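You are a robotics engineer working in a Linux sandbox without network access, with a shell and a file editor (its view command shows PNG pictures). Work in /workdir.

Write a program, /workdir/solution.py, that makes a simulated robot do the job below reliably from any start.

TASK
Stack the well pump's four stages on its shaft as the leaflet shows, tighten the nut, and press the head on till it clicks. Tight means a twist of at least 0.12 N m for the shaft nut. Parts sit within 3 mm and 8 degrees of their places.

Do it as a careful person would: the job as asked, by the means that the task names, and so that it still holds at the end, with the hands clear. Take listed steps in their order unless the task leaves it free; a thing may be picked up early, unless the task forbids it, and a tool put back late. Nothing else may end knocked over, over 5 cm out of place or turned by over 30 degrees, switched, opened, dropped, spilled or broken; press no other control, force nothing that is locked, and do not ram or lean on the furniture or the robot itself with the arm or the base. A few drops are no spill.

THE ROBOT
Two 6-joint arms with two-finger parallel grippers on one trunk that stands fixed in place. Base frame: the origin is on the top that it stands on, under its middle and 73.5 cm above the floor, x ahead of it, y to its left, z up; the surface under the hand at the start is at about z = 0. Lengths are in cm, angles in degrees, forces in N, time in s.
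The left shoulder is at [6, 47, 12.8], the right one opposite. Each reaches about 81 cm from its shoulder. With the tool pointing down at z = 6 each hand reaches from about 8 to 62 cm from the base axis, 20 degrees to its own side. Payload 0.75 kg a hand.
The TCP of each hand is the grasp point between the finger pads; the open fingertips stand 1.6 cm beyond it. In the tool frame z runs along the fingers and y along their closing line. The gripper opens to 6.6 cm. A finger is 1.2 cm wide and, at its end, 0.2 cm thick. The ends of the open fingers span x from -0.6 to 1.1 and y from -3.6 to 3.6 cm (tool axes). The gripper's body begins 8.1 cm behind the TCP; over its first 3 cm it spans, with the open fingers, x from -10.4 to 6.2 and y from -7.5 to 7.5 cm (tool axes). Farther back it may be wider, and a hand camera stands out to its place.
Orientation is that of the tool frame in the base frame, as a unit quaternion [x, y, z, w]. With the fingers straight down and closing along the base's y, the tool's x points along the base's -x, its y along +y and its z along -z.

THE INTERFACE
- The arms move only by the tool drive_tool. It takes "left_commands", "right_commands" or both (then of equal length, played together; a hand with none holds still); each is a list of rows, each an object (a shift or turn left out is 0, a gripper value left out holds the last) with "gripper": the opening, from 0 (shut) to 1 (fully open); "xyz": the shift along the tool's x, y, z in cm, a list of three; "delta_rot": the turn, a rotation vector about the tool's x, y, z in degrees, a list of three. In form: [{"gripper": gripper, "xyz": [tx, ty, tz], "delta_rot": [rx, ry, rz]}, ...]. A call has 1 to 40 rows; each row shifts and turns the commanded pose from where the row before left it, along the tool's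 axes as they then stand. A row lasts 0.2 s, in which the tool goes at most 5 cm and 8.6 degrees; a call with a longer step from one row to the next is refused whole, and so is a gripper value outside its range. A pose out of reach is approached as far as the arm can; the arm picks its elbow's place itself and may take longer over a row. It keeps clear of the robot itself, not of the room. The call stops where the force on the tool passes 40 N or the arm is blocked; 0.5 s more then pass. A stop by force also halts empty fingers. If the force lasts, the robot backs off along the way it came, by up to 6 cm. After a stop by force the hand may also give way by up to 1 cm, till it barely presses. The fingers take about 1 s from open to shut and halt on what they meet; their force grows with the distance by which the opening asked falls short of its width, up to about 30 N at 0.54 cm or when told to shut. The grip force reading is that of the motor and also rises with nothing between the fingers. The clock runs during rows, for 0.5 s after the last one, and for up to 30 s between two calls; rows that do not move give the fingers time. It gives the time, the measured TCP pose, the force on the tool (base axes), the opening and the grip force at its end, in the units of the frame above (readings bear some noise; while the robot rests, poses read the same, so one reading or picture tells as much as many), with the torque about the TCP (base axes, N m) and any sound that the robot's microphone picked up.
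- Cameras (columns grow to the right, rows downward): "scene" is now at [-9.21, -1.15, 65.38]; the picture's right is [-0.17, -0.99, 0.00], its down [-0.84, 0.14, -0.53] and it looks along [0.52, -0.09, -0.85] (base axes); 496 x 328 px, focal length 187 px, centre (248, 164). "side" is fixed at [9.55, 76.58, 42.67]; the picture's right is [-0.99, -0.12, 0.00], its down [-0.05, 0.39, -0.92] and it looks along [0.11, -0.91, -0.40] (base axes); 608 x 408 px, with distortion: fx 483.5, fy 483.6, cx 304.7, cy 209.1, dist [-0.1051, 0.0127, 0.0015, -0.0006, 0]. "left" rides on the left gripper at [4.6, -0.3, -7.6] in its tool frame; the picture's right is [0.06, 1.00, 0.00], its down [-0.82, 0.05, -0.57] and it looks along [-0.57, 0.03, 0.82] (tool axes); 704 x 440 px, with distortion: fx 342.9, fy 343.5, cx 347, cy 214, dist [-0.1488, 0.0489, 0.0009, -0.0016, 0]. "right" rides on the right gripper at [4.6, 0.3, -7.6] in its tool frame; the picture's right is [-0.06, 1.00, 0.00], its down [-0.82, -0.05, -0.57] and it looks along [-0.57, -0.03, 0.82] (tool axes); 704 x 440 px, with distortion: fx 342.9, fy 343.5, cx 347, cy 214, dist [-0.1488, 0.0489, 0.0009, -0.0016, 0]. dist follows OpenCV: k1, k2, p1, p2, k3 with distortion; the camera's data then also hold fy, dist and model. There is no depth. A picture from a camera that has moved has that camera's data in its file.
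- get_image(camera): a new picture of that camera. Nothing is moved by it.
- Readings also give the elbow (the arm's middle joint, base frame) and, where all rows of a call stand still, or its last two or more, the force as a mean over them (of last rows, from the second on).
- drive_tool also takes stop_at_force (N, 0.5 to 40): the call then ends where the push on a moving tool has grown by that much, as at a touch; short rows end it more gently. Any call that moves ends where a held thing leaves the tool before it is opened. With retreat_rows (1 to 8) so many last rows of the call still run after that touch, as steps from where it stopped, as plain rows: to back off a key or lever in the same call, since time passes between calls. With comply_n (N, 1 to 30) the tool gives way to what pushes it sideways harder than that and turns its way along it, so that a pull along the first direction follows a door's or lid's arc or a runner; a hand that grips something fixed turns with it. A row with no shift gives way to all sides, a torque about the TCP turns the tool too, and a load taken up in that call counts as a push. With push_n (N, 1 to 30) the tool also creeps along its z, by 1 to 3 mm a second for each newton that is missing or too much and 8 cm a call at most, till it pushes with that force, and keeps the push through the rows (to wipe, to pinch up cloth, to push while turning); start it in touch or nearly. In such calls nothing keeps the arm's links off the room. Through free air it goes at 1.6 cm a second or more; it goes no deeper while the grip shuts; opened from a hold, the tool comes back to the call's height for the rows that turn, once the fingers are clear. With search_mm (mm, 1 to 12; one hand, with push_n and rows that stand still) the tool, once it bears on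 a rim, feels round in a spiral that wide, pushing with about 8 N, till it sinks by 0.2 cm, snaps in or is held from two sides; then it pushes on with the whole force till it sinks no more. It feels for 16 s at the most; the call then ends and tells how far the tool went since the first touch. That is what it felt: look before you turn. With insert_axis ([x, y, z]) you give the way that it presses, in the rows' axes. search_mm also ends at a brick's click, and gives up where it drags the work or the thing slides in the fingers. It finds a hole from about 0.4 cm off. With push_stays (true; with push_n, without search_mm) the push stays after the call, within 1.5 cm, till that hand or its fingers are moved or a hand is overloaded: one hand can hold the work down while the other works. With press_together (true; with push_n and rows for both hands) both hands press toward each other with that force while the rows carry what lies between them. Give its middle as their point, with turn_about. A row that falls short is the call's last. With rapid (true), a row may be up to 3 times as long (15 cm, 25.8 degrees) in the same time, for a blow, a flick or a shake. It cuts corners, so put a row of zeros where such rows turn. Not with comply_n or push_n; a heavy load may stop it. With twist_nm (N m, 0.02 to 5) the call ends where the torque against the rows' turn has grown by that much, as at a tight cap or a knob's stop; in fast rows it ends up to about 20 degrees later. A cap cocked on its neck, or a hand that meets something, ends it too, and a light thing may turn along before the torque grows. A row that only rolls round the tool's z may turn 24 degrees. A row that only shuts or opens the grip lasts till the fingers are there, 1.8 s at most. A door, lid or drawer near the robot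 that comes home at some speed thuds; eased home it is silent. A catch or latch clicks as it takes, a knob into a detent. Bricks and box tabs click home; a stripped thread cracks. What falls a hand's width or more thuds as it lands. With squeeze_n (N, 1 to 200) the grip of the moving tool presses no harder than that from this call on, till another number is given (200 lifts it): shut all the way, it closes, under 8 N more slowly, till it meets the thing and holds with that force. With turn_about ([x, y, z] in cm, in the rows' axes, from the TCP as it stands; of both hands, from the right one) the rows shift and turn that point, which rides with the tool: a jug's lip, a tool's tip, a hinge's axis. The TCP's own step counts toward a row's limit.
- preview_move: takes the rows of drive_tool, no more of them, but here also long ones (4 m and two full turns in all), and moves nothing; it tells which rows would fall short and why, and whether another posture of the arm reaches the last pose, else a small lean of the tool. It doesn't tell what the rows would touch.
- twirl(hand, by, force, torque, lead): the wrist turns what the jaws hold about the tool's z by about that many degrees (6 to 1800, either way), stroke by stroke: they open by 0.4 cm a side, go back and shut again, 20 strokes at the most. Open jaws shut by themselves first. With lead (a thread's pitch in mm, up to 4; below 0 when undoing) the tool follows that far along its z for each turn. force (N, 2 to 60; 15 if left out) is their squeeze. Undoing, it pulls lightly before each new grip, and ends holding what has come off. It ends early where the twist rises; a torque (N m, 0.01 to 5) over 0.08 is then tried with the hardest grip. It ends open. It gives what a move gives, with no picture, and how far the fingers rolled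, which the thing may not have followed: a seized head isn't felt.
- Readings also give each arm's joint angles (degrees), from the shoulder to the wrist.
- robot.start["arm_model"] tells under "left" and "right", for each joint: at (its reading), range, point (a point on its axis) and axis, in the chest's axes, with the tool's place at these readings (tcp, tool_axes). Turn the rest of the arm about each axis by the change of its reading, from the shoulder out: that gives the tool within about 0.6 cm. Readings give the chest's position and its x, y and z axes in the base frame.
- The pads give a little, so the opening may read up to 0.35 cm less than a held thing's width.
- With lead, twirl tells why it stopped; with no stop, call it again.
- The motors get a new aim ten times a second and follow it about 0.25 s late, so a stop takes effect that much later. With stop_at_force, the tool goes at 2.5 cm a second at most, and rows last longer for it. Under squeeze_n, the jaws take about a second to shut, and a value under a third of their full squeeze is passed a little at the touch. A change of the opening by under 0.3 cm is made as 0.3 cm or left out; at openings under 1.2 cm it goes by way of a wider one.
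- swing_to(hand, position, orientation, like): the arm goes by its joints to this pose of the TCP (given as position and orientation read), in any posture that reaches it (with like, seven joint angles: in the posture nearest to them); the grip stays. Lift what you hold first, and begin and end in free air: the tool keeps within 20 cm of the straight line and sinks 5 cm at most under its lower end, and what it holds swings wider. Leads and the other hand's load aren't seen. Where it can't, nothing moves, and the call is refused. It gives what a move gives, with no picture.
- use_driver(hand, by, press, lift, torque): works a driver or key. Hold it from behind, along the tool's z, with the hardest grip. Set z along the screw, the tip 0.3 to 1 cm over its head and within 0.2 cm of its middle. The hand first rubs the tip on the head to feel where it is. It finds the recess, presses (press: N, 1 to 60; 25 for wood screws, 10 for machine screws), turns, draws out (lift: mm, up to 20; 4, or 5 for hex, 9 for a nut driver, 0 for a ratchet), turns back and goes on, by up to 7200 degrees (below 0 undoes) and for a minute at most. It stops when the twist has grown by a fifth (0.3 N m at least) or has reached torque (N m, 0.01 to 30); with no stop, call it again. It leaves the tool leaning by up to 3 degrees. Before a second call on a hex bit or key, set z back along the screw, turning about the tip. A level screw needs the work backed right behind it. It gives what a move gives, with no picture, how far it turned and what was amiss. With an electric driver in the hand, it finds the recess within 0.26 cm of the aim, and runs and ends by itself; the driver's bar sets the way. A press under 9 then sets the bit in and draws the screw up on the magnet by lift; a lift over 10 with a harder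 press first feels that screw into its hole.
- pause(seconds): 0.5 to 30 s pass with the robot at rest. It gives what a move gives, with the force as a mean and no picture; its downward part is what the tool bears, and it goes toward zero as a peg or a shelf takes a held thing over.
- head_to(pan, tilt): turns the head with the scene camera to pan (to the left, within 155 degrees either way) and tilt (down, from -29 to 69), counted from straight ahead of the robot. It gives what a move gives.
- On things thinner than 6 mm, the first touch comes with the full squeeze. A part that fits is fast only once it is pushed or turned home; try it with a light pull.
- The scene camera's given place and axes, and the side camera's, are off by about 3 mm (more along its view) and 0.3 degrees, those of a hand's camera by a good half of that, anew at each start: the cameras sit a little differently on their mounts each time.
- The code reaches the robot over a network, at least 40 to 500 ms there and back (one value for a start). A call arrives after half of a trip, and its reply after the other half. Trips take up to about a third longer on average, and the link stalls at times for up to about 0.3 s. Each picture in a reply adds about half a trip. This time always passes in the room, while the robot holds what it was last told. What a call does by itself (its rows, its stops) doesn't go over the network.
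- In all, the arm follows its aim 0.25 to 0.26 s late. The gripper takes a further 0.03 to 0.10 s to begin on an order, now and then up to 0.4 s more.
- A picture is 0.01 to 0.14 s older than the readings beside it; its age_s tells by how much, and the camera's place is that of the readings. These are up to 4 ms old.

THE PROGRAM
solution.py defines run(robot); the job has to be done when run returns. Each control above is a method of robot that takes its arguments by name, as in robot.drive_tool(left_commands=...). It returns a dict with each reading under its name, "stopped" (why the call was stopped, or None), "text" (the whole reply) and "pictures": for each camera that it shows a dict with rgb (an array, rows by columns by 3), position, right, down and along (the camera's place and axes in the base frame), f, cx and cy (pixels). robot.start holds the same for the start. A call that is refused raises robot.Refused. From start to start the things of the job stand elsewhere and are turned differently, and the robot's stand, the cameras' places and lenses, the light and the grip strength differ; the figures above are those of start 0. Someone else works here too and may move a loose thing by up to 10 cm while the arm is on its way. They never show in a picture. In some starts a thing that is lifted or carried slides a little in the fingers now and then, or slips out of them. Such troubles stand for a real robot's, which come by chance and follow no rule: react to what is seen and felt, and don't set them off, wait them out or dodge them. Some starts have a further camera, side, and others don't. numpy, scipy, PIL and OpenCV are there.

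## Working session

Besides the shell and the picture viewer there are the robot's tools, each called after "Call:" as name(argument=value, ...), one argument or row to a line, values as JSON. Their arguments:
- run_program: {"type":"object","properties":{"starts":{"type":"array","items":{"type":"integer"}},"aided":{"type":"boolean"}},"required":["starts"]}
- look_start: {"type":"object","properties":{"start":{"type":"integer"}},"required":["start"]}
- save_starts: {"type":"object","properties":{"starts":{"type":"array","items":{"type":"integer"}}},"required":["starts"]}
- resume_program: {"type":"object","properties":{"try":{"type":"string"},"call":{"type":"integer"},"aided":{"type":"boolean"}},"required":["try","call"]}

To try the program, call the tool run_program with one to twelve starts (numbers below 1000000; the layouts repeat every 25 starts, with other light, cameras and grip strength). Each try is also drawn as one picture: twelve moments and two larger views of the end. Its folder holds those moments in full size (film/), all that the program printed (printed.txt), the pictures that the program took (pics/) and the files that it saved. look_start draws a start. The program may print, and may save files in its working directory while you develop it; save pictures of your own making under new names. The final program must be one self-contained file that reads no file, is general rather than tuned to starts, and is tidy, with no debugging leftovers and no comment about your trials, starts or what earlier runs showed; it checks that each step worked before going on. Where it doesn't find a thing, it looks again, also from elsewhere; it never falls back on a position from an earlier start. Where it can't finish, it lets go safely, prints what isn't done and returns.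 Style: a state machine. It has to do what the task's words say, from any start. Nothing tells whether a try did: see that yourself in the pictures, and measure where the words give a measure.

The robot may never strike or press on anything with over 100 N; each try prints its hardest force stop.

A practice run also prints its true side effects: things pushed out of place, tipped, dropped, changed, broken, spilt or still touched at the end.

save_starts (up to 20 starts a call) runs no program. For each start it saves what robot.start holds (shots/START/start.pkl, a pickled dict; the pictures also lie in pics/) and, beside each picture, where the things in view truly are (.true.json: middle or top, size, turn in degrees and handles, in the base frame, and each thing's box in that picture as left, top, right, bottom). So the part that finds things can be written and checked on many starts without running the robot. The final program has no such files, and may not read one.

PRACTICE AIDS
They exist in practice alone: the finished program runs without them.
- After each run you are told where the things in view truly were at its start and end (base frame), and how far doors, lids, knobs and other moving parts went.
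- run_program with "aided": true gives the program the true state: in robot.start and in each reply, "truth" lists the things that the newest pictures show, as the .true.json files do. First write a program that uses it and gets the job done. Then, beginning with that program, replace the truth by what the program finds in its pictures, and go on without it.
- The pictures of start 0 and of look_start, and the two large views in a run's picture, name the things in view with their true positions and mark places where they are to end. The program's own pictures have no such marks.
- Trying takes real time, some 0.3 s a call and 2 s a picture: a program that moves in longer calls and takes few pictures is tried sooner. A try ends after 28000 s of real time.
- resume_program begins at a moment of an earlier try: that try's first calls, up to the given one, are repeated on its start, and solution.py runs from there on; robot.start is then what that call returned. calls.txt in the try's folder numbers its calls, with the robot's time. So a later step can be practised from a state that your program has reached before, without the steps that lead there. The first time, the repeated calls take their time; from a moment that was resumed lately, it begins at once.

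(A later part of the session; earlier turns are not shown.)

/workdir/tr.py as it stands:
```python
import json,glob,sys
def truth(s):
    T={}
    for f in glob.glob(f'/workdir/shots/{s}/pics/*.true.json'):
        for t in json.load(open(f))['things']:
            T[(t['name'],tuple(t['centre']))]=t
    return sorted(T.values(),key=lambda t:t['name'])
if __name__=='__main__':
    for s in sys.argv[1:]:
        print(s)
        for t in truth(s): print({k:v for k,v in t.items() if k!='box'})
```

View /workdir/m_scene.png

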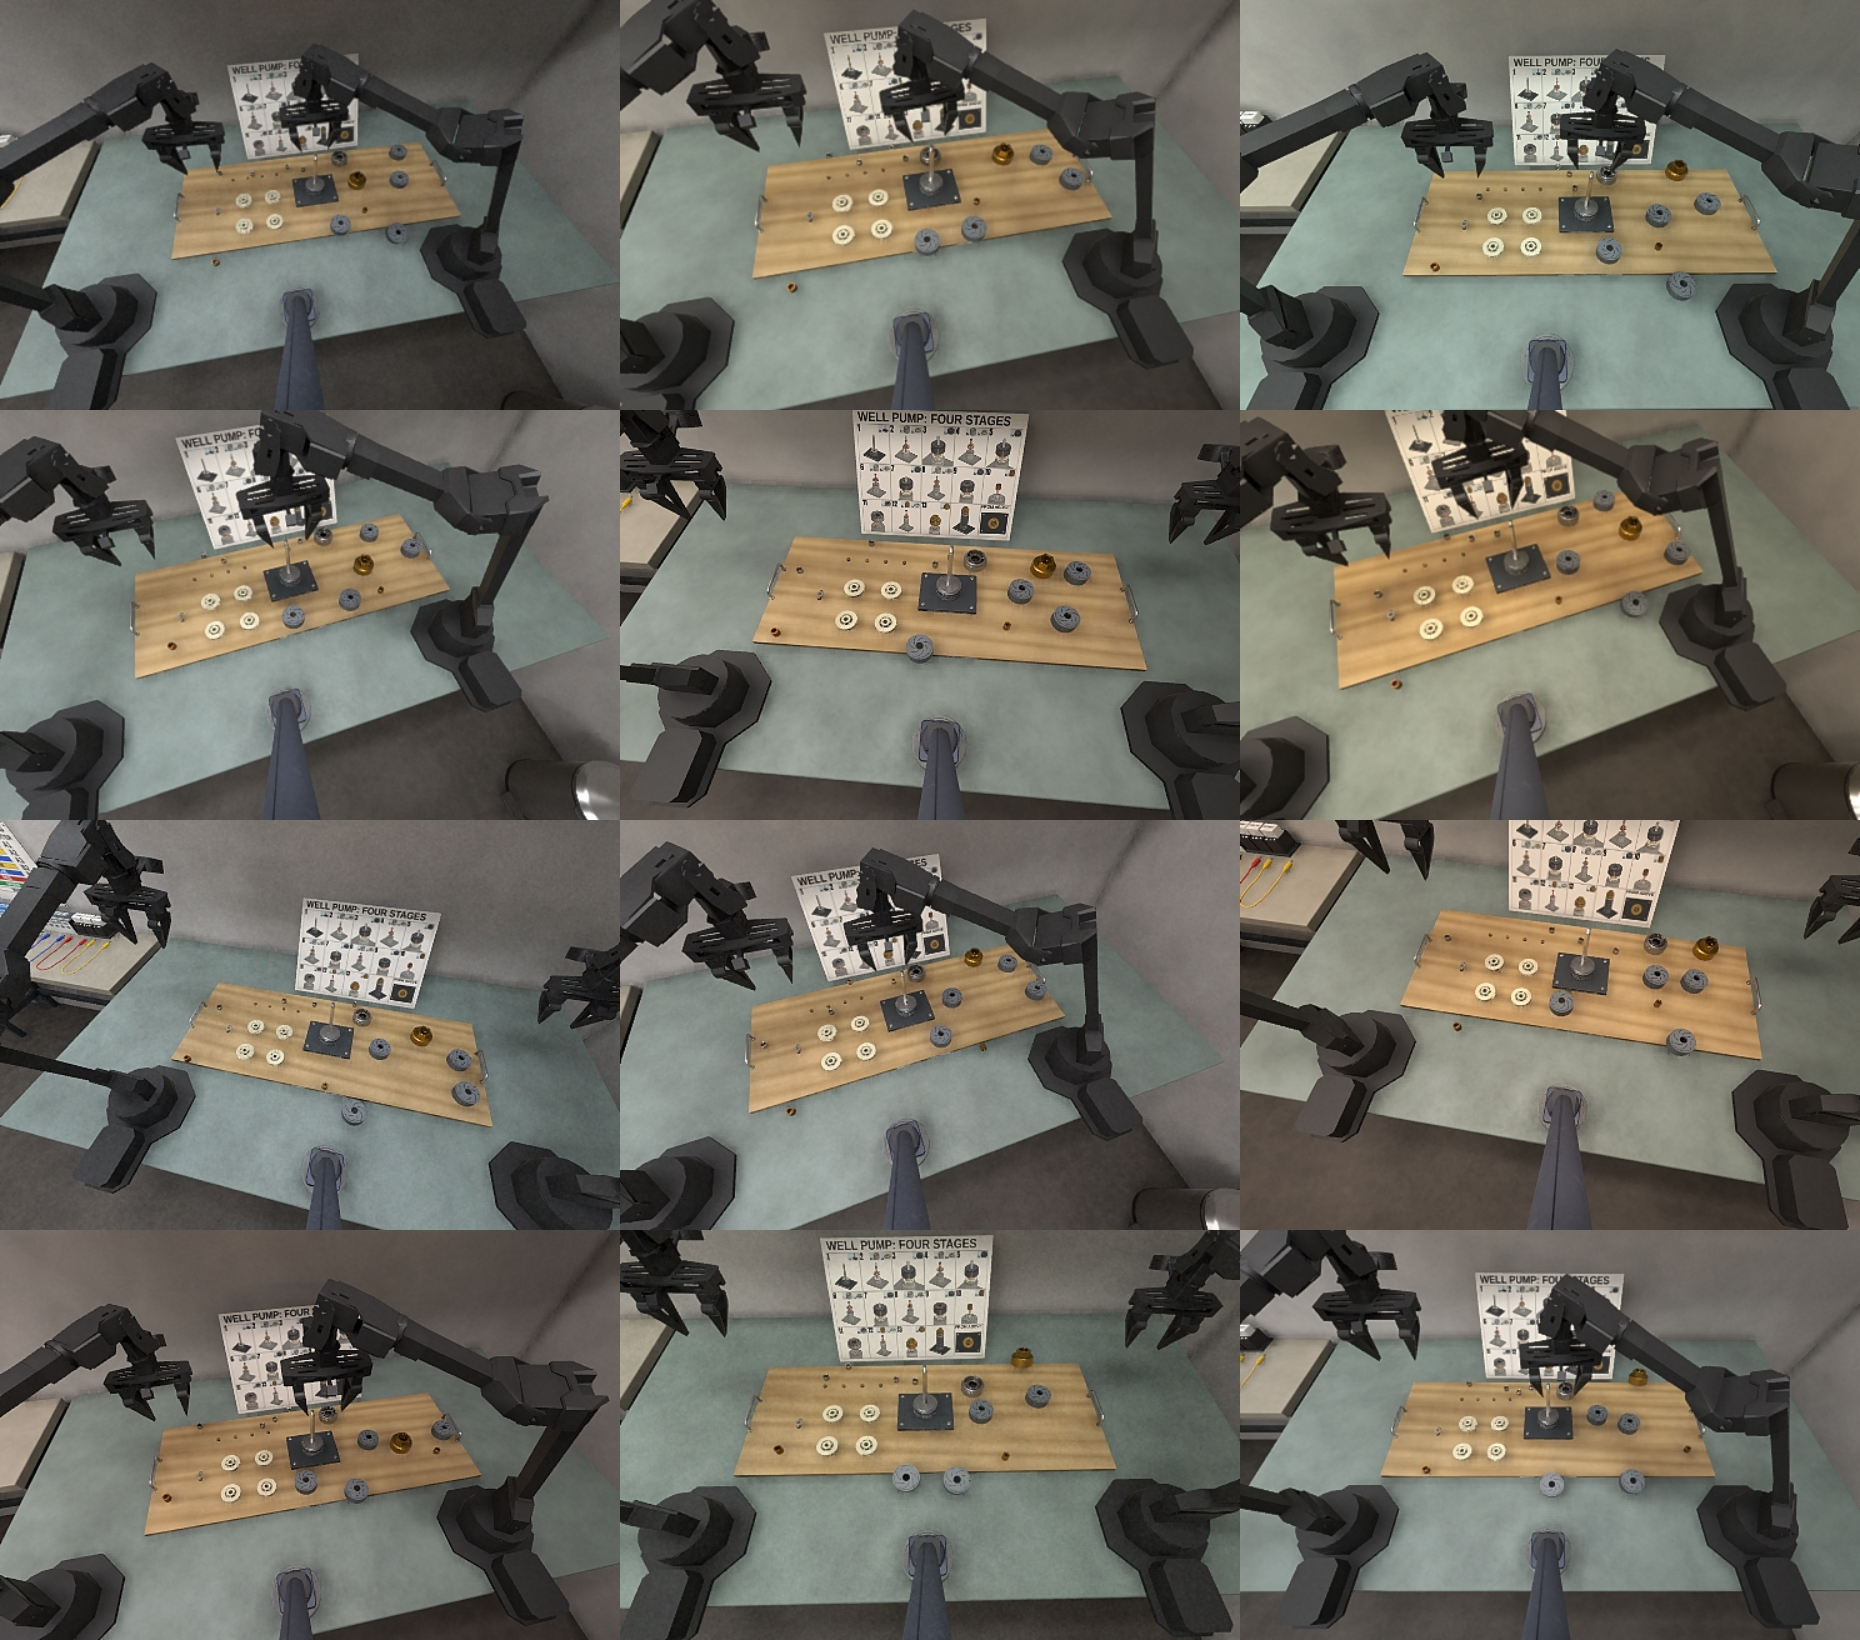

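View /workdir/m_side.png

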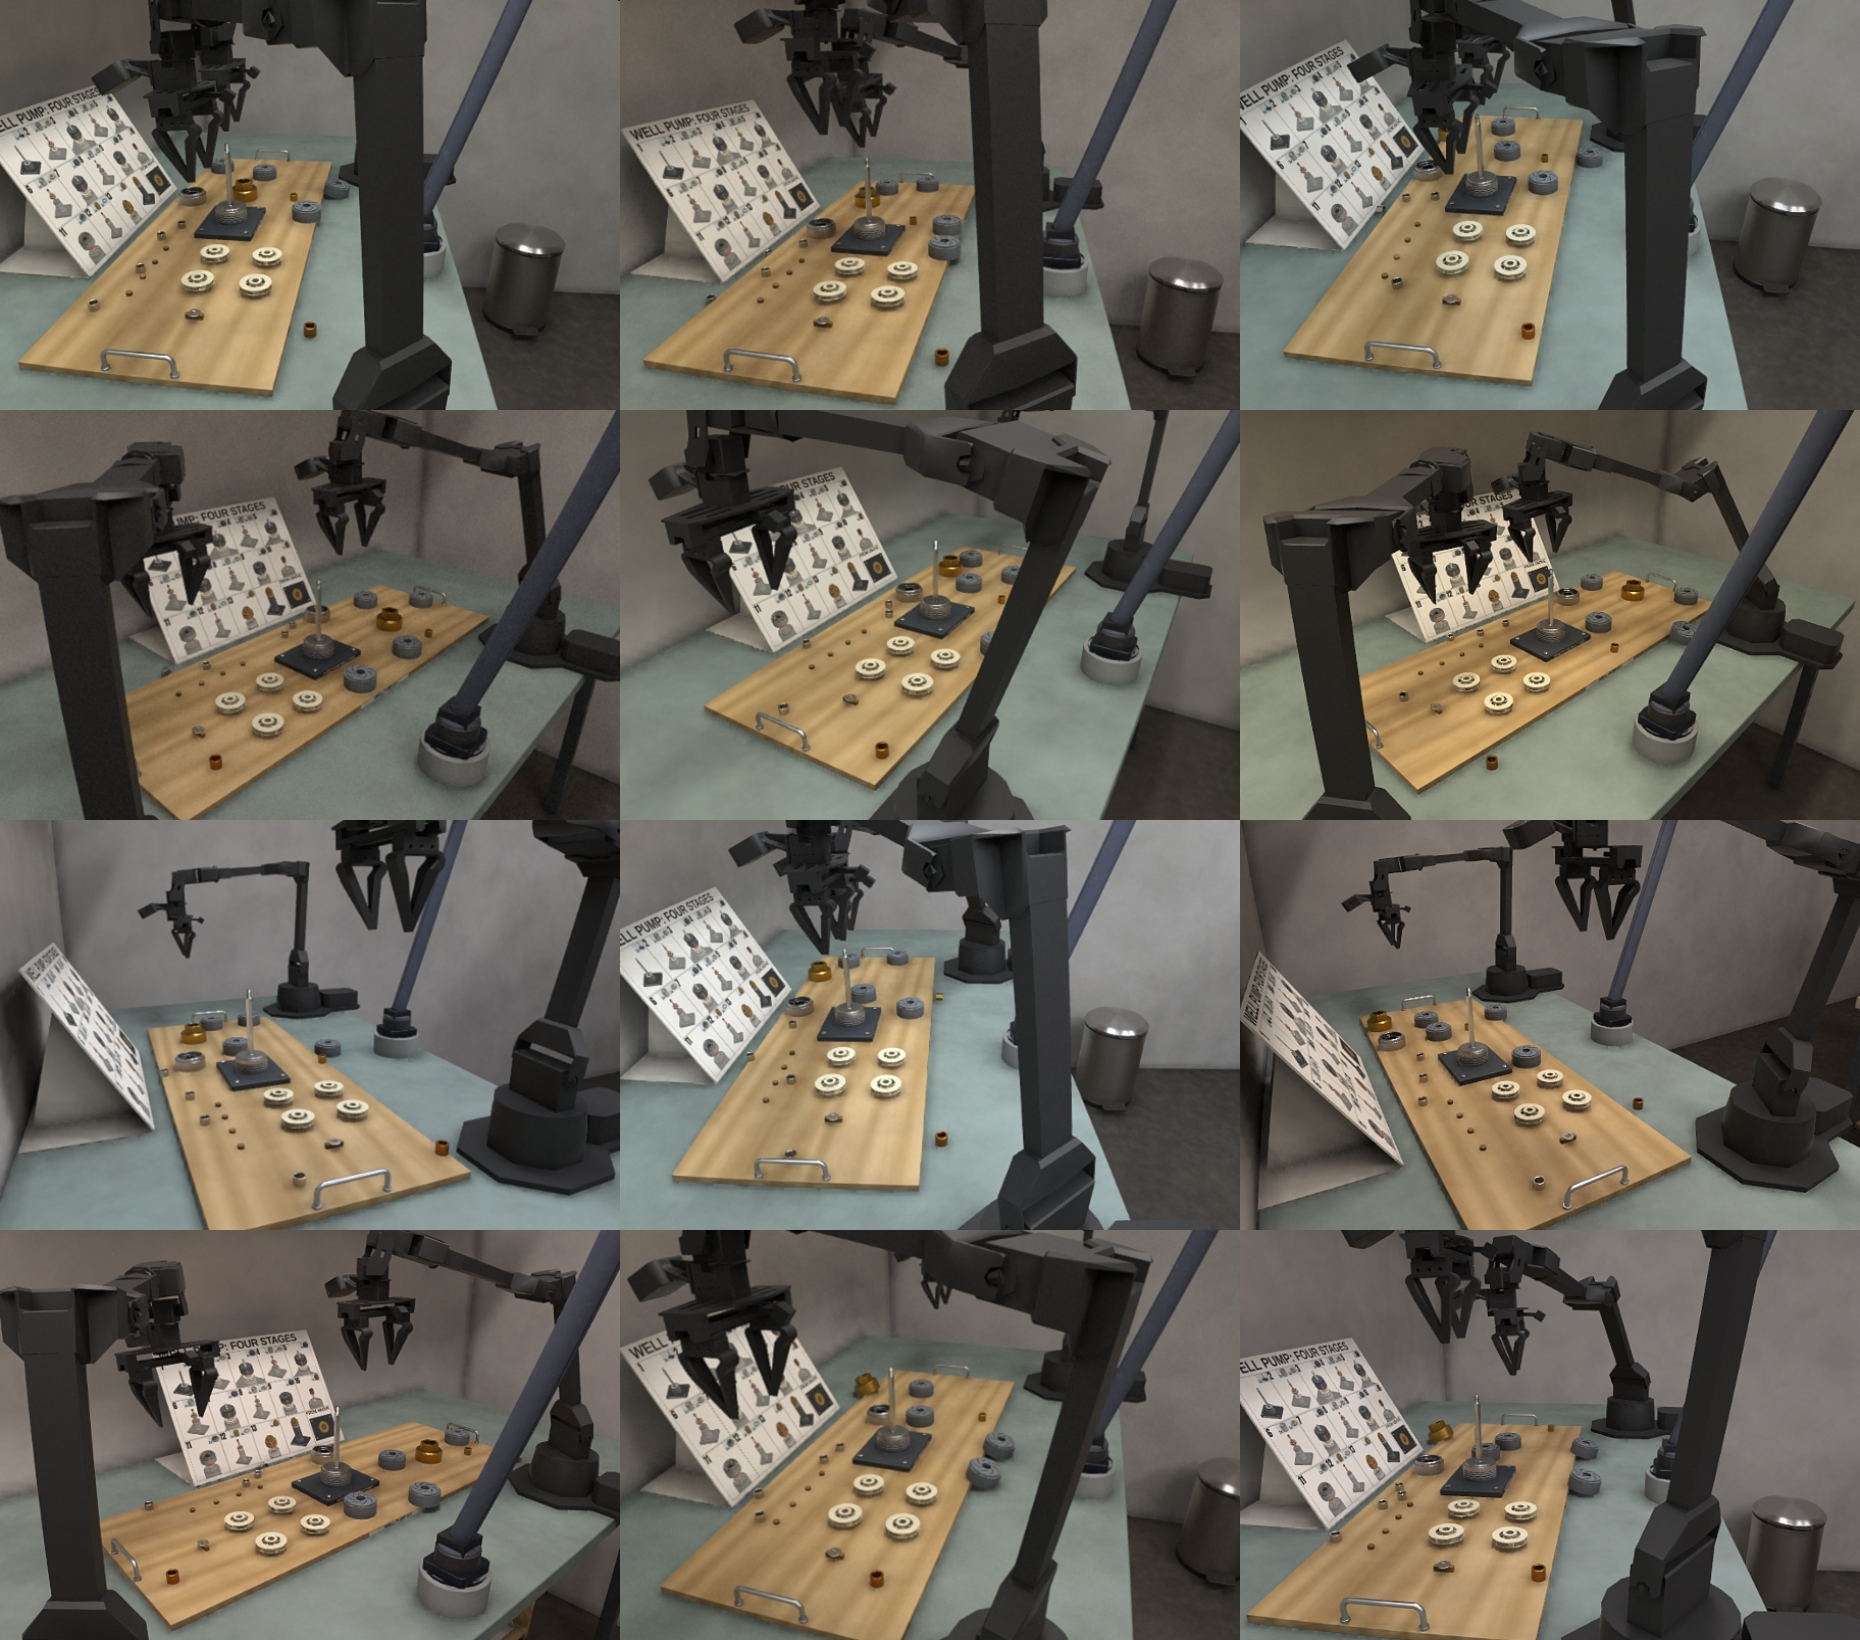

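```bash
cd /workdir; python3 - <<'E'
from tr import truth
import pickle
for s in range(25):
    T=truth(s)
    d=pickle.load(open(f'shots/{s}/start.pkl','rb'))
    print('==',s,len(T),list(d['pictures']),d['left_position'],d['right_position'],d['head pan, tilt'],d['chest position'],d['arm_model']['left']['point'][1], d['pictures']['scene']['f'],d['pictures']['scene']['rgb'].shape,d['pictures']['left']['f'],d['pictures']['left']['rgb'].shape)
    import collections
    G=collections.defaultdict(list)
    for t in T: G[t['name']].append(t)
    for n,l in G.items():
        if n in('stage impeller','shaft washer'):
            print('  ',n[-8:],[ (tuple(t['centre']),t['yaw']) for t in l][:1],len(l))
        else:
            print('  ',n[-8:],' '.join(f"({t['centre'][0]},{t['centre'][1]},{t['centre'][2]}{' T%d'%t['tilt'] if t['tilt'] else ''})" for t in l))
E
```

```text
== 0 16 ['scene', 'right', 'left', 'side'] [30.68, 17.38, 23.38] [34.06, -9.18, 23.21] [-9.6, 58.1] [-0.0, -0.0, 12.8] [6.0, 47.0, 0.0] 186.7 (328, 496, 3) 342.9 (440, 704, 3)
   g spider (47.1,-21.1,2.5)
   nze bush (15.8,21.6,0.8)
   haft nut (24.9,-24.2,2.0)
   t washer [((32.2, 21.5, 2.1), -90.0)] 1
   diffuser (15.7,-31.3,2.0 T12) (20.9,-15.3,2.6) (34.5,-38.9,2.6) (46.6,-43.0,2.6)
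   impeller [((25.2, 4.0, 2.4), -90.0)] 4
   l spacer (46.8,-2.2,1.8) (45.4,10.1,1.8) (44.7,-7.5,1.8) (47.7,21.4,1.8)
== 1 16 ['scene', 'right', 'left', 'side'] [30.61, 17.66, 29.53] [34.26, -8.22, 23.17] [-10.6, 58.0] [-0.02, -0.02, 12.81] [6.0, 47.0, 0.0] 232.5 (328, 496, 3) 342.9 (440, 704, 3)
   g spider (46.1,-11.8,2.5)
   nze bush (15.0,25.1,0.8 T180)
   haft nut (29.0,-20.9,2.0)
   t washer [((32.2, 21.5, 2.1), -90.0)] 1
   diffuser (19.8,-6.2,2.6) (21.2,-18.0,2.6) (40.9,-43.2,2.6) (31.2,-48.1,2.6)
   impeller [((25.2, 4.0, 2.4), -90.0)] 4
   l spacer (47.9,8.3,1.8) (47.0,-4.8,1.8) (52.6,-1.3,0.6) (52.8,17.1,0.6)
== 2 16 ['scene', 'right', 'left', 'side'] [31.0, 16.86, 23.29] [33.55, -10.66, 23.18] [-0.2, 53.4] [0.0, 0.0, 12.8] [6.0, 47.0, 0.0] 233.2 (328, 496, 3) 342.9 (440, 704, 3)
   g spider (48.6,-17.4,2.5)
   nze bush (20.3,26.4,2.0)
   haft nut (25.3,-27.2,2.0)
   t washer [((32.2, 21.5, 2.1), -90.0)] 1
   diffuser (15.6,-30.4,1.4) (24.0,-14.8,2.6) (34.1,-29.0,2.6) (37.9,-43.1,2.6)
   impeller [((25.2, 4.0, 2.4), -90.0)] 4
   l spacer (44.1,-7.8,1.8) (49.5,-6.5,1.8) (53.5,-3.3,0.8 T90) (41.4,18.9,1.8)
== 3 16 ['scene', 'right', 'left', 'side'] [35.56, 21.85, 23.39] [27.34, -9.27, 27.27] [-17.2, 61.8] [-0.0, 0.01, 12.81] [6.0, 47.0, 0.0] 209.1 (328, 496, 3) 342.9 (440, 704, 3)
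   g spider (48.4,-24.7,2.5)
   nze bush (24.2,24.4,2.0)
   haft nut (24.0,-33.9,2.0)
   t washer [((32.2, 21.5, 2.1), -90.0)] 1
   diffuser (22.8,-7.5,2.6) (23.4,-24.1,2.6) (45.4,-39.5,2.6) (35.3,-49.4,2.6)
   impeller [((25.2, 4.0, 2.4), -90.0)] 4
   l spacer (47.1,-12.5,1.8) (49.2,-17.1,1.8) (48.4,7.6,1.8) (53.7,13.5,0.8 T90)
== 4 16 ['scene', 'right', 'left', 'side'] [33.02, 46.13, 26.17] [39.55, -46.98, 20.33] [4.5, 59.1] [0.0, 0.01, 12.8] [6.0, 47.0, 0.0] 250.0 (328, 496, 3) 342.9 (440, 704, 3)
   g spider (45.6,-6.5,2.5)
   nze bush (21.1,38.9,2.0)
   haft nut (26.7,-14.0,2.0)
   t washer [((32.2, 31.5, 2.1), -90.0)] 1
   diffuser (19.3,5.5,2.6) (29.4,-27.5,2.6) (36.5,-17.7,2.6) (43.3,-32.4,2.6)
   impeller [((25.2, 14.0, 2.4), -90.0)] 4
   l spacer (50.1,21.8,1.8) (46.7,-0.1,1.8) (43.9,3.8,1.8) (39.3,38.7,1.8)
== 5 16 ['scene', 'right', 'left', 'side'] [31.1, 16.76, 23.29] [34.64, -6.69, 23.16] [-19.7, 63.0] [-0.02, 0.01, 12.81] [6.0, 47.0, 0.0] 242.8 (328, 496, 3) 342.9 (440, 704, 3)
   g spider (46.9,-28.2,2.5)
   nze bush (15.8,22.7,0.8)
   haft nut (22.8,-16.4,2.0)
   t washer [((32.2, 21.5, 2.1), -90.0)] 1
   diffuser (15.9,-32.8,2.0 T12) (25.4,-49.8,2.6) (32.1,-22.4,2.6) (48.7,-39.8,2.6)
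   impeller [((25.2, 4.0, 2.4), -90.0)] 4
   l spacer (47.8,-8.1,1.8) (48.4,-1.2,1.8) (51.2,4.8,1.8) (39.1,23.8,1.8)
== 6 16 ['scene', 'right', 'left', 'side'] [31.45, 46.7, 33.1] [39.56, -46.96, 20.33] [12.4, 52.3] [0.02, 0.02, 12.81] [6.0, 47.0, 0.0] 203.8 (328, 496, 3) 342.9 (440, 704, 3)
   g spider (45.5,-4.0,2.5)
   nze bush (19.5,43.7,2.0)
   haft nut (19.8,3.5,2.0)
   t washer [((32.2, 36.5, 2.1), -90.0)] 1
   diffuser (14.8,-4.9,1.4) (25.5,-32.9,2.6) (35.7,-32.5,2.6) (34.5,-10.1,2.6)
   impeller [((25.2, 19.0, 2.4), -90.0)] 4
   l spacer (51.0,-1.0,1.8) (48.1,12.3,1.8) (47.4,22.7,1.8) (39.8,43.1,1.8)
== 7 16 ['scene', 'right', 'left', 'side'] [31.64, 15.71, 28.42] [34.46, -7.67, 23.25] [-18.5, 58.2] [0.0, 0.0, 12.81] [6.0, 47.0, 0.0] 208.5 (328, 496, 3) 342.9 (440, 704, 3)
   g spider (47.8,-16.8,2.5)
   nze bush (16.0,24.5,0.8)
   haft nut (17.1,-26.7,0.8 T90)
   t washer [((32.2, 21.5, 2.1), -90.0)] 1
   diffuser (23.3,-16.4,2.6) (29.2,-49.7,2.6) (42.4,-46.8,2.6) (34.8,-24.1,2.6)
   impeller [((25.2, 4.0, 2.4), -90.0)] 4
   l spacer (41.6,11.4,1.8) (47.3,-9.1,1.8) (51.5,4.2,1.8) (36.2,30.1,1.8)
== 8 16 ['scene', 'right', 'left', 'side'] [28.44, 30.76, 33.66] [39.55, -47.11, 20.32] [9.5, 65.1] [-0.0, 0.01, 12.8] [6.0, 47.0, 0.0] 229.3 (328, 496, 3) 342.9 (440, 704, 3)
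   g spider (47.8,-18.9,2.5)
   nze bush (15.4,28.0,0.8)
   haft nut (29.1,-19.8,2.0)
   t washer [((32.2, 31.5, 2.1), -90.0)] 1
   diffuser (25.0,3.8,2.6) (19.4,-25.0,2.6) (36.7,-19.0,2.6) (37.0,-28.8,2.6)
   impeller [((25.2, 14.0, 2.4), -90.0)] 4
   l spacer (48.5,10.0,1.8) (44.0,-8.5,1.8) (46.0,1.4,1.8) (40.9,38.3,1.8)
== 9 16 ['scene', 'right', 'left', 'side'] [36.06, 20.97, 23.3] [26.69, -10.93, 28.84] [-10.1, 52.2] [0.01, -0.0, 12.79] [6.0, 47.0, 0.0] 217.1 (328, 496, 3) 342.9 (440, 704, 3)
   g spider (47.0,-17.4,2.5)
   nze bush (27.1,29.4,2.0)
   haft nut (27.9,-45.0,2.0)
   t washer [((32.2, 21.5, 2.1), -90.0)] 1
   diffuser (24.7,-6.3,2.6) (19.9,-18.6,2.6) (35.1,-26.7,2.6) (34.4,-50.0,2.6)
   impeller [((25.2, 4.0, 2.4), -90.0)] 4
   l spacer (46.9,3.5,1.8) (53.6,-5.6,0.8 T90) (48.8,-0.6,1.8) (50.2,22.7,1.8)
== 10 16 ['scene', 'right', 'left', 'side'] [35.42, 39.27, 28.66] [39.53, -47.05, 20.34] [-0.9, 59.2] [0.0, 0.0, 12.8] [6.0, 47.0, 0.0] 242.9 (328, 496, 3) 342.9 (440, 704, 3)
   g spider (42.7,-12.6,2.5)
   nze bush (24.7,34.7,2.0)
   haft nut (21.9,-18.5,2.0)
   t washer [((32.2, 31.5, 2.1), -90.0)] 1
   diffuser (16.1,-6.7,2.0 T13) (16.9,4.4,2.1 T16) (34.4,-14.0,2.6) (39.0,-29.4,2.6)
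   impeller [((25.2, 14.0, 2.4), -90.0)] 4
   l spacer (45.1,2.6,1.8) (45.9,7.8,1.8) (50.9,21.4,1.8) (47.0,27.0,1.8)
== 11 16 ['scene', 'right', 'left', 'side'] [30.48, 28.69, 31.88] [28.84, -2.08, 23.18] [0.0, 57.7] [-0.01, 0.01, 12.82] [6.0, 47.0, 0.0] 213.7 (328, 496, 3) 342.9 (440, 704, 3)
   g spider (46.9,-5.4,2.5)
   nze bush (20.0,31.9,2.0)
   haft nut (26.2,-38.1,2.0)
   t washer [((32.2, 31.5, 2.1), -90.0)] 1
   diffuser (16.8,-21.3,2.1 T15) (15.8,-0.9,2.0 T12) (37.5,-14.4,2.6) (34.4,-23.2,2.6)
   impeller [((25.2, 14.0, 2.4), -90.0)] 4
   l spacer (48.4,13.4,1.8) (46.7,9.3,1.8) (48.8,5.4,1.8) (50.3,25.5,1.8)
== 12 16 ['scene', 'right', 'left', 'side'] [41.64, 38.57, 23.41] [39.53, -47.08, 20.32] [-11.1, 50.8] [-0.02, -0.02, 12.79] [6.0, 47.0, 0.0] 190.0 (328, 496, 3) 342.9 (440, 704, 3)
   g spider (47.2,-6.2,2.5)
   nze bush (22.9,34.5,2.0)
   rge head (31.0,-27.1,3.3)
   haft nut (24.0,-25.4,2.0)
   diffuser (24.3,-37.6,2.6) (23.8,-2.1,2.6) (42.8,-35.5,2.6) (34.2,-14.9,2.6)
   impeller [((25.2, 14.0, 2.4), -90.0)] 4
   l spacer (42.0,12.6,1.8) (47.6,12.7,1.8) (48.6,9.3,1.8) (48.0,26.1,1.8)
== 13 16 ['scene', 'right', 'left', 'side'] [40.83, 40.17, 23.42] [39.87, -60.08, 22.11] [1.5, 64.2] [-0.01, -0.02, 12.79] [6.0, 47.0, 0.0] 226.8 (328, 496, 3) 342.9 (440, 704, 3)
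   g spider (47.3,-10.0,2.5)
   nze bush (19.0,25.5,2.0)
   haft nut (23.7,-20.5,2.0)
   t washer [((32.2, 31.5, 2.1), -90.0)] 1
   diffuser (24.0,-5.4,2.6) (16.1,-15.8,2.0 T13) (43.6,-25.1,2.6) (34.4,-23.2,2.6)
   impeller [((25.2, 14.0, 2.4), -90.0)] 4
   l spacer (42.1,20.4,1.8) (47.5,5.0,1.8) (51.2,7.9,1.8) (31.3,36.3,1.8)
== 14 16 ['scene', 'right', 'left', 'side'] [33.97, 9.32, 23.25] [30.81, -17.25, 28.72] [-4.6, 50.0] [0.0, 0.0, 12.81] [6.0, 47.0, 0.0] 219.2 (328, 496, 3) 342.9 (440, 704, 3)
   g spider (49.5,-30.4,2.5)
   nze bush (16.5,13.6,0.9 T90)
   haft nut (20.0,-27.8,2.0)
   t washer [((32.2, 16.5, 2.1), -90.0)] 1
   diffuser (16.5,-12.0,2.1 T14) (16.4,-34.6,2.1 T14) (37.5,-26.5,2.6) (35.9,-38.2,2.6)
   impeller [((25.2, -1.0, 2.4), -90.0)] 4
   l spacer (48.2,-22.3,1.8) (40.5,4.3,1.8) (53.4,2.9,0.8 T90) (35.7,20.6,1.8)
== 15 16 ['scene', 'right', 'left', 'side'] [36.76, 41.75, 28.12] [28.73, -2.61, 23.15] [-1.5, 56.6] [-0.03, 0.0, 12.8] [6.0, 47.0, 0.0] 234.4 (328, 496, 3) 342.9 (440, 704, 3)
   g spider (46.7,-2.3,2.5)
   nze bush (16.1,34.1,0.8)
   haft nut (25.8,-33.2,2.0)
   t washer [((32.2, 31.5, 2.1), -90.0)] 1
   diffuser (16.4,-5.7,2.1 T14) (24.9,6.5,2.6) (40.1,-36.9,2.6) (36.0,-13.3,2.6)
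   impeller [((25.2, 14.0, 2.4), -90.0)] 4
   l spacer (50.5,-10.6,1.8) (49.4,21.1,1.8) (41.4,21.0,1.8) (40.6,31.4,1.8)
== 16 16 ['scene', 'right', 'left', 'side'] [38.15, 32.11, 23.4] [28.59, -4.25, 27.45] [4.0, 56.0] [-0.0, 0.01, 12.79] [6.0, 47.0, 0.0] 239.2 (328, 496, 3) 342.9 (440, 704, 3)
   g spider (44.2,-21.3,2.5)
   nze bush (27.1,35.4,2.0)
   haft nut (24.6,-18.3,2.0)
   t washer [((32.2, 26.5, 2.1), -90.0)] 1
   diffuser (15.3,-21.3,1.4) (21.0,-9.5,2.6) (34.4,-19.0,2.6) (36.1,-34.7,2.6)
   impeller [((25.2, 9.0, 2.4), -90.0)] 4
   l spacer (46.9,-1.0,1.8) (45.7,-4.5,1.8) (46.0,5.2,1.8) (56.0,18.9,0.6 T180)
== 17 16 ['scene', 'right', 'left', 'side'] [35.96, 21.22, 23.29] [33.24, -11.86, 23.26] [-5.1, 55.3] [0.02, -0.01, 12.82] [6.0, 47.0, 0.0] 204.3 (328, 496, 3) 342.9 (440, 704, 3)
   g spider (47.6,-5.5,2.5)
   nze bush (20.8,28.5,2.0)
   haft nut (27.0,-46.9,2.0)
   t washer [((32.2, 21.5, 2.1), -90.0)] 1
   diffuser (22.2,-24.5,2.6) (24.1,-15.0,2.6) (35.6,-22.8,2.6) (34.4,-33.2,2.6)
   impeller [((25.2, 4.0, 2.4), -90.0)] 4
   l spacer (42.4,5.4,1.8) (47.5,8.8,1.8) (43.4,9.8,1.8) (43.9,21.1,1.8)
== 18 16 ['scene', 'right', 'left', 'side'] [31.28, 27.8, 33.82] [39.53, -46.95, 20.33] [3.3, 51.7] [-0.01, 0.0, 12.79] [6.0, 47.0, 0.0] 233.1 (328, 496, 3) 342.9 (440, 704, 3)
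   g spider (47.0,-19.8,2.5)
   nze bush (17.2,27.2,0.8)
   haft nut (24.4,-26.3,2.0)
   t washer [((32.2, 31.5, 2.1), -90.0)] 1
   diffuser (22.6,-9.7,2.6) (30.4,-38.9,2.6) (35.8,-12.6,2.6) (35.4,-24.6,2.6)
   impeller [((25.2, 14.0, 2.4), -90.0)] 4
   l spacer (48.4,-4.2,1.8) (42.3,-9.8,1.8) (44.4,13.5,1.8) (37.0,36.1,1.8)
== 19 16 ['scene', 'right', 'left', 'side'] [32.81, 36.42, 27.25] [39.53, -47.07, 20.32] [-2.8, 63.9] [0.0, 0.0, 12.79] [6.0, 47.0, 0.0] 185.9 (328, 496, 3) 342.9 (440, 704, 3)
   g spider (44.7,-9.5,2.5)
   nze bush (15.7,30.0,0.8)
   haft nut (22.7,0.8,2.0)
   t washer [((32.2, 36.5, 2.1), -90.0)] 1
   diffuser (16.9,10.6,2.1 T16) (22.1,-8.4,2.6) (36.1,-7.5,2.6) (35.3,-22.3,2.6)
   impeller [((25.2, 19.0, 2.4), -90.0)] 4
   l spacer (49.0,-2.3,1.8) (45.2,15.4,1.8) (50.9,2.9,1.8) (38.8,34.5,1.8)
== 20 16 ['scene', 'right', 'left', 'side'] [32.31, 14.11, 23.36] [34.41, -7.61, 23.22] [4.6, 57.8] [-0.0, -0.01, 12.8] [6.0, 47.0, 0.0] 185.5 (328, 496, 3) 342.9 (440, 704, 3)
   g spider (49.2,-23.1,2.5)
   nze bush (27.7,27.3,2.0)
   haft nut (28.7,-33.9,2.0)
   t washer [((32.2, 21.5, 2.1), -90.0)] 1
   diffuser (22.1,-28.9,2.6) (20.7,-15.4,2.6) (49.0,-40.9,2.6) (42.8,-32.3,2.6)
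   impeller [((25.2, 4.0, 2.4), -90.0)] 4
   l spacer (51.1,-14.7,1.8) (43.0,11.2,1.8) (50.0,1.9,1.8) (34.4,28.5,1.8)
== 21 16 ['scene', 'right', 'left', 'side'] [31.49, 15.89, 23.3] [34.52, -7.19, 23.21] [-21.1, 58.7] [-0.02, 0.01, 12.8] [6.0, 47.0, 0.0] 225.3 (328, 496, 3) 342.9 (440, 704, 3)
   g spider (44.7,-24.5,2.5)
   nze bush (22.6,19.0,2.0)
   haft nut (26.8,-15.6,2.0)
   t washer [((32.2, 21.5, 2.1), -90.0)] 1
   diffuser (19.6,-9.6,2.6) (24.4,-47.9,2.6) (43.6,-45.2,2.6) (35.6,-28.2,2.6)
   impeller [((25.2, 4.0, 2.4), -90.0)] 4
   l spacer (43.1,-5.5,1.8) (41.4,5.3,1.8) (49.7,-20.1,1.8) (41.0,13.7,1.8)
== 22 16 ['scene', 'right', 'left', 'side'] [28.2, 6.16, 26.42] [39.65, -46.95, 25.81] [-15.8, 62.6] [-0.0, 0.01, 12.79] [6.0, 47.0, 0.0] 234.9 (328, 496, 3) 342.9 (440, 704, 3)
   g spider (44.7,-29.5,2.5)
   nze bush (16.4,19.1,0.8)
   haft nut (24.6,-46.4,2.0)
   t washer [((32.2, 16.5, 2.1), -90.0)] 1
   diffuser (15.9,-36.4,2.0 T13) (25.2,-38.2,2.6) (36.2,-28.0,2.6) (49.1,-38.8,2.6)
   impeller [((25.2, -1.0, 2.4), -90.0)] 4
   l spacer (50.9,-10.5,1.8) (50.4,-14.7,1.8) (51.0,-5.0,1.8) (34.3,19.9,1.8)
== 23 16 ['scene', 'right', 'left', 'side'] [31.67, 15.45, 23.28] [27.02, -10.14, 28.19] [-2.3, 59.0] [0.01, -0.01, 12.8] [6.0, 47.0, 0.0] 199.3 (328, 496, 3) 342.9 (440, 704, 3)
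   g spider (48.2,-8.5,2.5)
   nze bush (16.7,26.7,0.8)
   haft nut (16.1,-33.9,0.8 T90)
   t washer [((32.2, 21.5, 2.1), -90.0)] 1
   diffuser (16.5,-6.2,2.1 T14) (16.2,-21.1,2.0 T13) (36.4,-31.6,2.6) (40.4,-45.6,2.6)
   impeller [((25.2, 4.0, 2.4), -90.0)] 4
   l spacer (51.6,-22.7,1.8) (53.5,-15.3,0.8 T90) (47.0,-16.5,1.8) (44.2,20.6,1.8)
== 24 16 ['scene', 'right', 'left', 'side'] [30.07, 18.57, 29.42] [33.73, -10.08, 23.25] [-18.5, 52.4] [0.01, 0.0, 12.79] [6.0, 47.0, 0.0] 226.3 (328, 496, 3) 342.9 (440, 704, 3)
   g spider (48.5,-18.7,2.5)
   nze bush (24.8,24.6,2.0)
   haft nut (24.2,-17.6,2.0)
   t washer [((32.2, 21.5, 2.1), -90.0)] 1
   diffuser (22.1,-29.3,2.6) (28.1,-50.0,2.6) (44.7,-42.8,2.6) (34.3,-36.1,2.6)
   impeller [((25.2, 4.0, 2.4), -90.0)] 4
   l spacer (43.8,-6.9,1.8) (47.5,-0.5,1.8) (51.1,-4.6,1.8) (50.6,17.9,1.8)
```

```bash
cd /workdir; mkdir -p dev; cat > dev/base.py <<'E'
import numpy as np, cv2, pickle, time, os
from scipy.spatial.transform import Rotation as Rot
DOWN=np.array([[-1,0,0],[0,1,0],[0,0,-1.]])
def rz(d): return Rot.from_euler('z',d,degrees=True).as_matrix()
def ry(d): return Rot.from_euler('y',d,degrees=True).as_matrix()
def rx(d): return Rot.from_euler('x',d,degrees=True).as_matrix()
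class Arm:
    def __init__(s,robot,side):
        s.robot=robot; s.side=side; s.take(robot.start); s.cp=s.p.copy(); s.cR=s.R.copy()
    def take(s,r):
        s.r=r; s.p=np.array(r[s.side+'_position'],float); s.R=Rot.from_quat(r[s.side+'_orientation']).as_matrix()
        s.F=np.array(r[s.side+'_ft_force']); s.w=r[s.side+'_gripper_width']
    def rows(s,p,R,step=3,turn=8,grip=None,still=0):
        p=np.array(p,float)
        rv=Rot.from_matrix(s.cR.T@R).as_rotvec(degrees=True)
        n=int(max(1,np.ceil(np.linalg.norm(p-s.cp)/step),np.ceil(np.linalg.norm(rv)/turn)))
        out=[]; C=s.cR.copy()
        for i in range(n):
            row={'xyz':(C.T@(p-s.cp)/n).tolist(),'delta_rot':(rv/n).tolist()}
            if grip is not None: row['gripper']=grip
            out.append(row); C=C@Rot.from_rotvec(rv/n,degrees=True).as_matrix()
        s.cp=p; s.cR=R.copy()
        return out+[{'xyz':[0,0,0]}]*still
    def go(s,p,R=None,step=3,turn=8,grip=None,still=0,**k):
        R=s.cR if R is None else R
        rows=s.rows(p,R,step,turn,grip,still)
        r=s.robot.drive_tool(**{s.side+'_commands':rows},**k); s.take(r)
        print(s.side,'t',r['t'],'cmd',np.round(s.cp,2),'err',np.round(s.p-s.cp,2),'rot',np.round(Rot.from_matrix(s.R@s.cR.T).as_rotvec(degrees=True),2),'F',s.F,'w',s.w,r['stopped'],list(r.get('pictures',{})))
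        return r
E
cat > dev/e1.py <<'E'
def run(robot):
    print(os.getcwd(), os.listdir('.'))
    R=Arm(robot,'right'); L=Arm(robot,'left')
    r=R.go([36,-10,30],DOWN@ry(-25)); print(r['text']); print([k for k in r])
    r=robot.get_image(camera='right'); print(r['text'])
    for y in (0,-10,-20):
        for z,x in ((22,50),(14,47)):
            R.go([x,y,z+4],DOWN@ry(-25))
            robot.get_image(camera='right')
    R.go([36,-10,30],DOWN)
    for i in range(3): R.go(R.cp,DOWN)
E
cat dev/base.py dev/e1.py > solution.py
```

```text
(no output)
```

Call:
run_program(
  starts=[0],
)

```text
start 0: the program ran to its end; ended at 15 s after 18 calls; force stops 0; side effects: none; picture: runs/003_start0/film.png
truly, at the start (base frame, cm): stage impeller middle [25.2, 4.0, 2.4], turned -90.0 degrees; steel spacer middle [46.8, -2.2, 1.8], turned -55.0 degrees; stage diffuser middle [15.7, -31.3, 2.0], turned 87.0 degrees; stage impeller middle [25.2, 13.2, 2.4], turned -78.0 degrees; steel spacer middle [45.4, 10.1, 1.8], turned -84.0 degrees; stage diffuser middle [20.9, -15.3, 2.6], turned -47.0 degrees; stage impeller middle [34.4, 4.0, 2.4], turned -66.0 degrees; steel spacer middle [44.7, -7.5, 1.8], turned 57.0 degrees; stage diffuser middle [34.5, -38.9, 2.6], turned -98.0 degrees; stage impeller middle [34.4, 13.2, 2.4], turned -54.0 degrees; steel spacer middle [47.7, 21.4, 1.8], turned 51.0 degrees; stage diffuser middle [46.6, -43.0, 2.6], turned 53.0 degrees; bronze bush middle [15.8, 21.6, 0.8], turned -61.0 degrees; bearing spider middle [47.1, -21.1, 2.5], turned -9.0 degrees; shaft washer middle [32.2, 21.5, 2.1], turned -90.0 degrees; shaft nut middle [24.9, -24.2, 2.0], turned -24.0 degrees
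truly, at the end (base frame, cm): stage impeller middle [25.2, 4.0, 2.4], turned -90.0 degrees; steel spacer middle [46.8, -2.2, 1.8], turned -55.0 degrees; stage diffuser middle [15.7, -31.3, 2.0], turned 87.0 degrees; stage impeller middle [25.2, 13.2, 2.4], turned -78.0 degrees; steel spacer middle [45.4, 10.1, 1.8], turned -84.0 degrees; stage diffuser middle [20.9, -15.3, 2.6], turned -47.0 degrees; stage impeller middle [34.4, 4.0, 2.4], turned -66.0 degrees; steel spacer middle [44.7, -7.5, 1.8], turned 57.0 degrees; stage diffuser middle [34.5, -38.9, 2.6], turned -98.0 degrees; stage impeller middle [34.4, 13.2, 2.4], turned -54.0 degrees; steel spacer middle [47.7, 21.4, 1.8], turned 51.0 degrees; stage diffuser middle [46.6, -43.0, 2.6], turned 53.0 degrees; bronze bush middle [15.8, 21.6, 0.8], turned -61.0 degrees; bearing spider middle [47.1, -21.1, 2.5], turned -9.0 degrees; shaft washer middle [32.2, 21.5, 2.1], turned -90.0 degrees; shaft nut middle [24.9, -24.2, 2.0], turned -24.0 degrees
.txt', 'pics']
right t 1.4 cmd [ 36. -10.  30.] err [ 0.11  0.08 -0.82] rot [-0.58  0.76 -0.01] F [3.4 4.2 2.5] w 6.59 None []
t: 1.4
left_position: [30.72, 17.39, 23.37]
left_orientation: [0.002, 1.0, 0.006, -0.003]
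left_ft_force: [0.6, -1.1, 1.0]
left_moment: [0.07, 0.1, 0.01]
left_gripper_width: 6.59
left_finger_force: 0.1
left_joint angles: [50.2, 5.6, 0.0, 81.9, -0.1, 93.2, 49.9]
left_elbow: [11.68, 40.19, 42.08]
right_position: [36.11, -9.92, 29.18]
right_orientation: [-0.001, 0.978, -0.005, 0.21]
right_ft_force: [3.4, 4.2, 2.5]
right_moment: [-0.07, 0.12, 0.01]
right_gripper_width: 6.59
right_finger_force: 0.1
right_joint angles: [59.5, 16.4, 0.0, 59.1, -21.0, 92.0, 56.2]
right_elbow: [13.21, -34.81, 39.88]
right joints allow a turn about the tool's z of: [110.0, -230.0]
chest position: [-0.0, -0.0, 12.8]
chest axes: [[1.0, 0.0, 0.0], [0.0, 1.0, 0.0], [0.0, 0.0, 1.0]]
head pan, tilt: [-9.6, 58.1]
['stopped', 'text', 't', 'left_position', 'left_orientation', 'left_ft_force', 'left_moment', 'left_gripper_width', 'left_finger_force', 'left_joint angles', 'left_elbow', 'right_position', 'right_orientation', 'right_ft_force', 'right_moment', 'right_gripper_width', 'right_finger_force', 'right_joint angles', 'right_elbow', "right joints allow a turn about the tool's z of", 'chest position', 'chest axes', 'head pan, tilt', 'pictures']
taken
right t 2.8 cmd [50.  0. 26.] err [-7.35 -5.19  1.91] rot [-0.3   0.51  0.29] F [-1.4 -2.9 -2. ] w 6.59 None []
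right t 4.2 cmd [47.  0. 18.] err [-7.23 -4.93  1.13] rot [-0.94  0.87  0.03] F [4.9 6.3 0.3] w 6.59 None []
right t 5.9 cmd [ 50. -10.  26.] err [-7.22 -5.09  1.18] rot [-0.45  0.76 -0.1 ] F [2.2 3.2 0.1] w 6.59 None []
right t 7.2 cmd [ 47. -10.  18.] err [-7.17 -5.21  1.54] rot [-0.47  0.87  0.01] F [2.6 4.8 0.1] w 6.59 None []
right t 9.0 cmd [ 50. -20.  26.] err [-7.09 -5.17  0.91] rot [-0.36  1.23  0.04] F [-0.3  0.8 -2. ] w 6.59 None []
right t 10.3 cmd [ 47. -20.  18.] err [-7.22 -5.18  1.71] rot [ 0.02  0.76 -0.11] F [3.6 2.9 0.6] w 6.59 None []
right t 12.4 cmd [ 36. -10.  30.] err [-7.51 -5.38  2.47] rot [ 0.46 -0.46  0.23] F [-2.5 -3.4 -2.7] w 6.59 None []
right t 13.2 cmd [ 36. -10.  30.] err [-7.58 -5.35  2.51] rot [ 0.34 -0.23  0.11] F [-1.8 -3.6 -3.7] w 6.59 None []
right t 14.0 cmd [ 36. -10.  30.] err [-7.58 -5.35  2.52] rot [ 0.46 -0.23  0.11] F [-2.  -4.6 -3.2] w 6.59 None []
right t 14.8 cmd [ 36. -10.  30.] err [-7.57 -5.34  2.52] rot [ 0.46 -0.23  0.11] F [-2.1 -3.6 -4. ] w 6.59 None []
```

```bash
cd /workdir; ls -R runs/003_start0 | head -60; cat runs/003_start0/calls.txt | cut -c1-200; head -c 600 runs/003_start0/printed.txt
```

```text
runs/003_start0:
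calls.txt
film
film.png
pics
printed.txt
solution.py

runs/003_start0/film:
00_0s.png
01_0s.png
02_6s.png
03_6s.png
04_6s.png
05_6s.png
06_12s.png
07_12s.png
08_12s.png
09_12s.png
10_15s.png
11_15s.png

runs/003_start0/pics:
000_left.json
000_left.png
000_right.json
000_right.png
000_scene.json
000_scene.png
000_side.json
000_side.png
002_right.json
002_right.png
004_right.json
004_right.png
006_right.json
006_right.png
009_right.json
009_right.png
011_right.json
011_right.png
013_right.json
013_right.png
015_right.json
015_right.png
1 1.4 s drive_tool
2 1.5 s get_image
3 2.8 s drive_tool
4 2.8 s get_image
5 4.2 s drive_tool
6 4.3 s get_image
7 5.9 s drive_tool
8 6.0 s get_image
9 7.2 s drive_tool
10 7.3 s get_image
11 9.0 s drive_tool
12 9.1 s get_image
13 10.3 s drive_tool
14 10.4 s get_image
15 12.4 s drive_tool
16 13.2 s drive_tool
17 14.0 s drive_tool
18 14.8 s drive_tool
/workdir/runs/003_start0 ['.link', 'solution.py', 'printed.txt', 'pics']
right t 1.4 cmd [ 36. -10.  30.] err [ 0.11  0.08 -0.82] rot [-0.58  0.76 -0.01] F [3.4 4.2 2.5] w 6.59 None []
t: 1.4
left_position: [30.72, 17.39, 23.37]
left_orientation: [0.002, 1.0, 0.006, -0.003]
left_ft_force: [0.6, -1.1, 1.0]
left_moment: [0.07, 0.1, 0.01]
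left_gripper_width: 6.59
left_finger_force: 0.1
left_joint angles: [50.2, 5.6, 0.0, 81.9, -0.1, 93.2, 49.9]
left_elbow: [11.68, 40.19, 42.08]
right_position: [36.11, -9.92, 29.18]
right_orientation: [-0.001, 0.978, -0.005, 0.21]
right_ft_force: [3.4, 4.2, 2.5]
r
```

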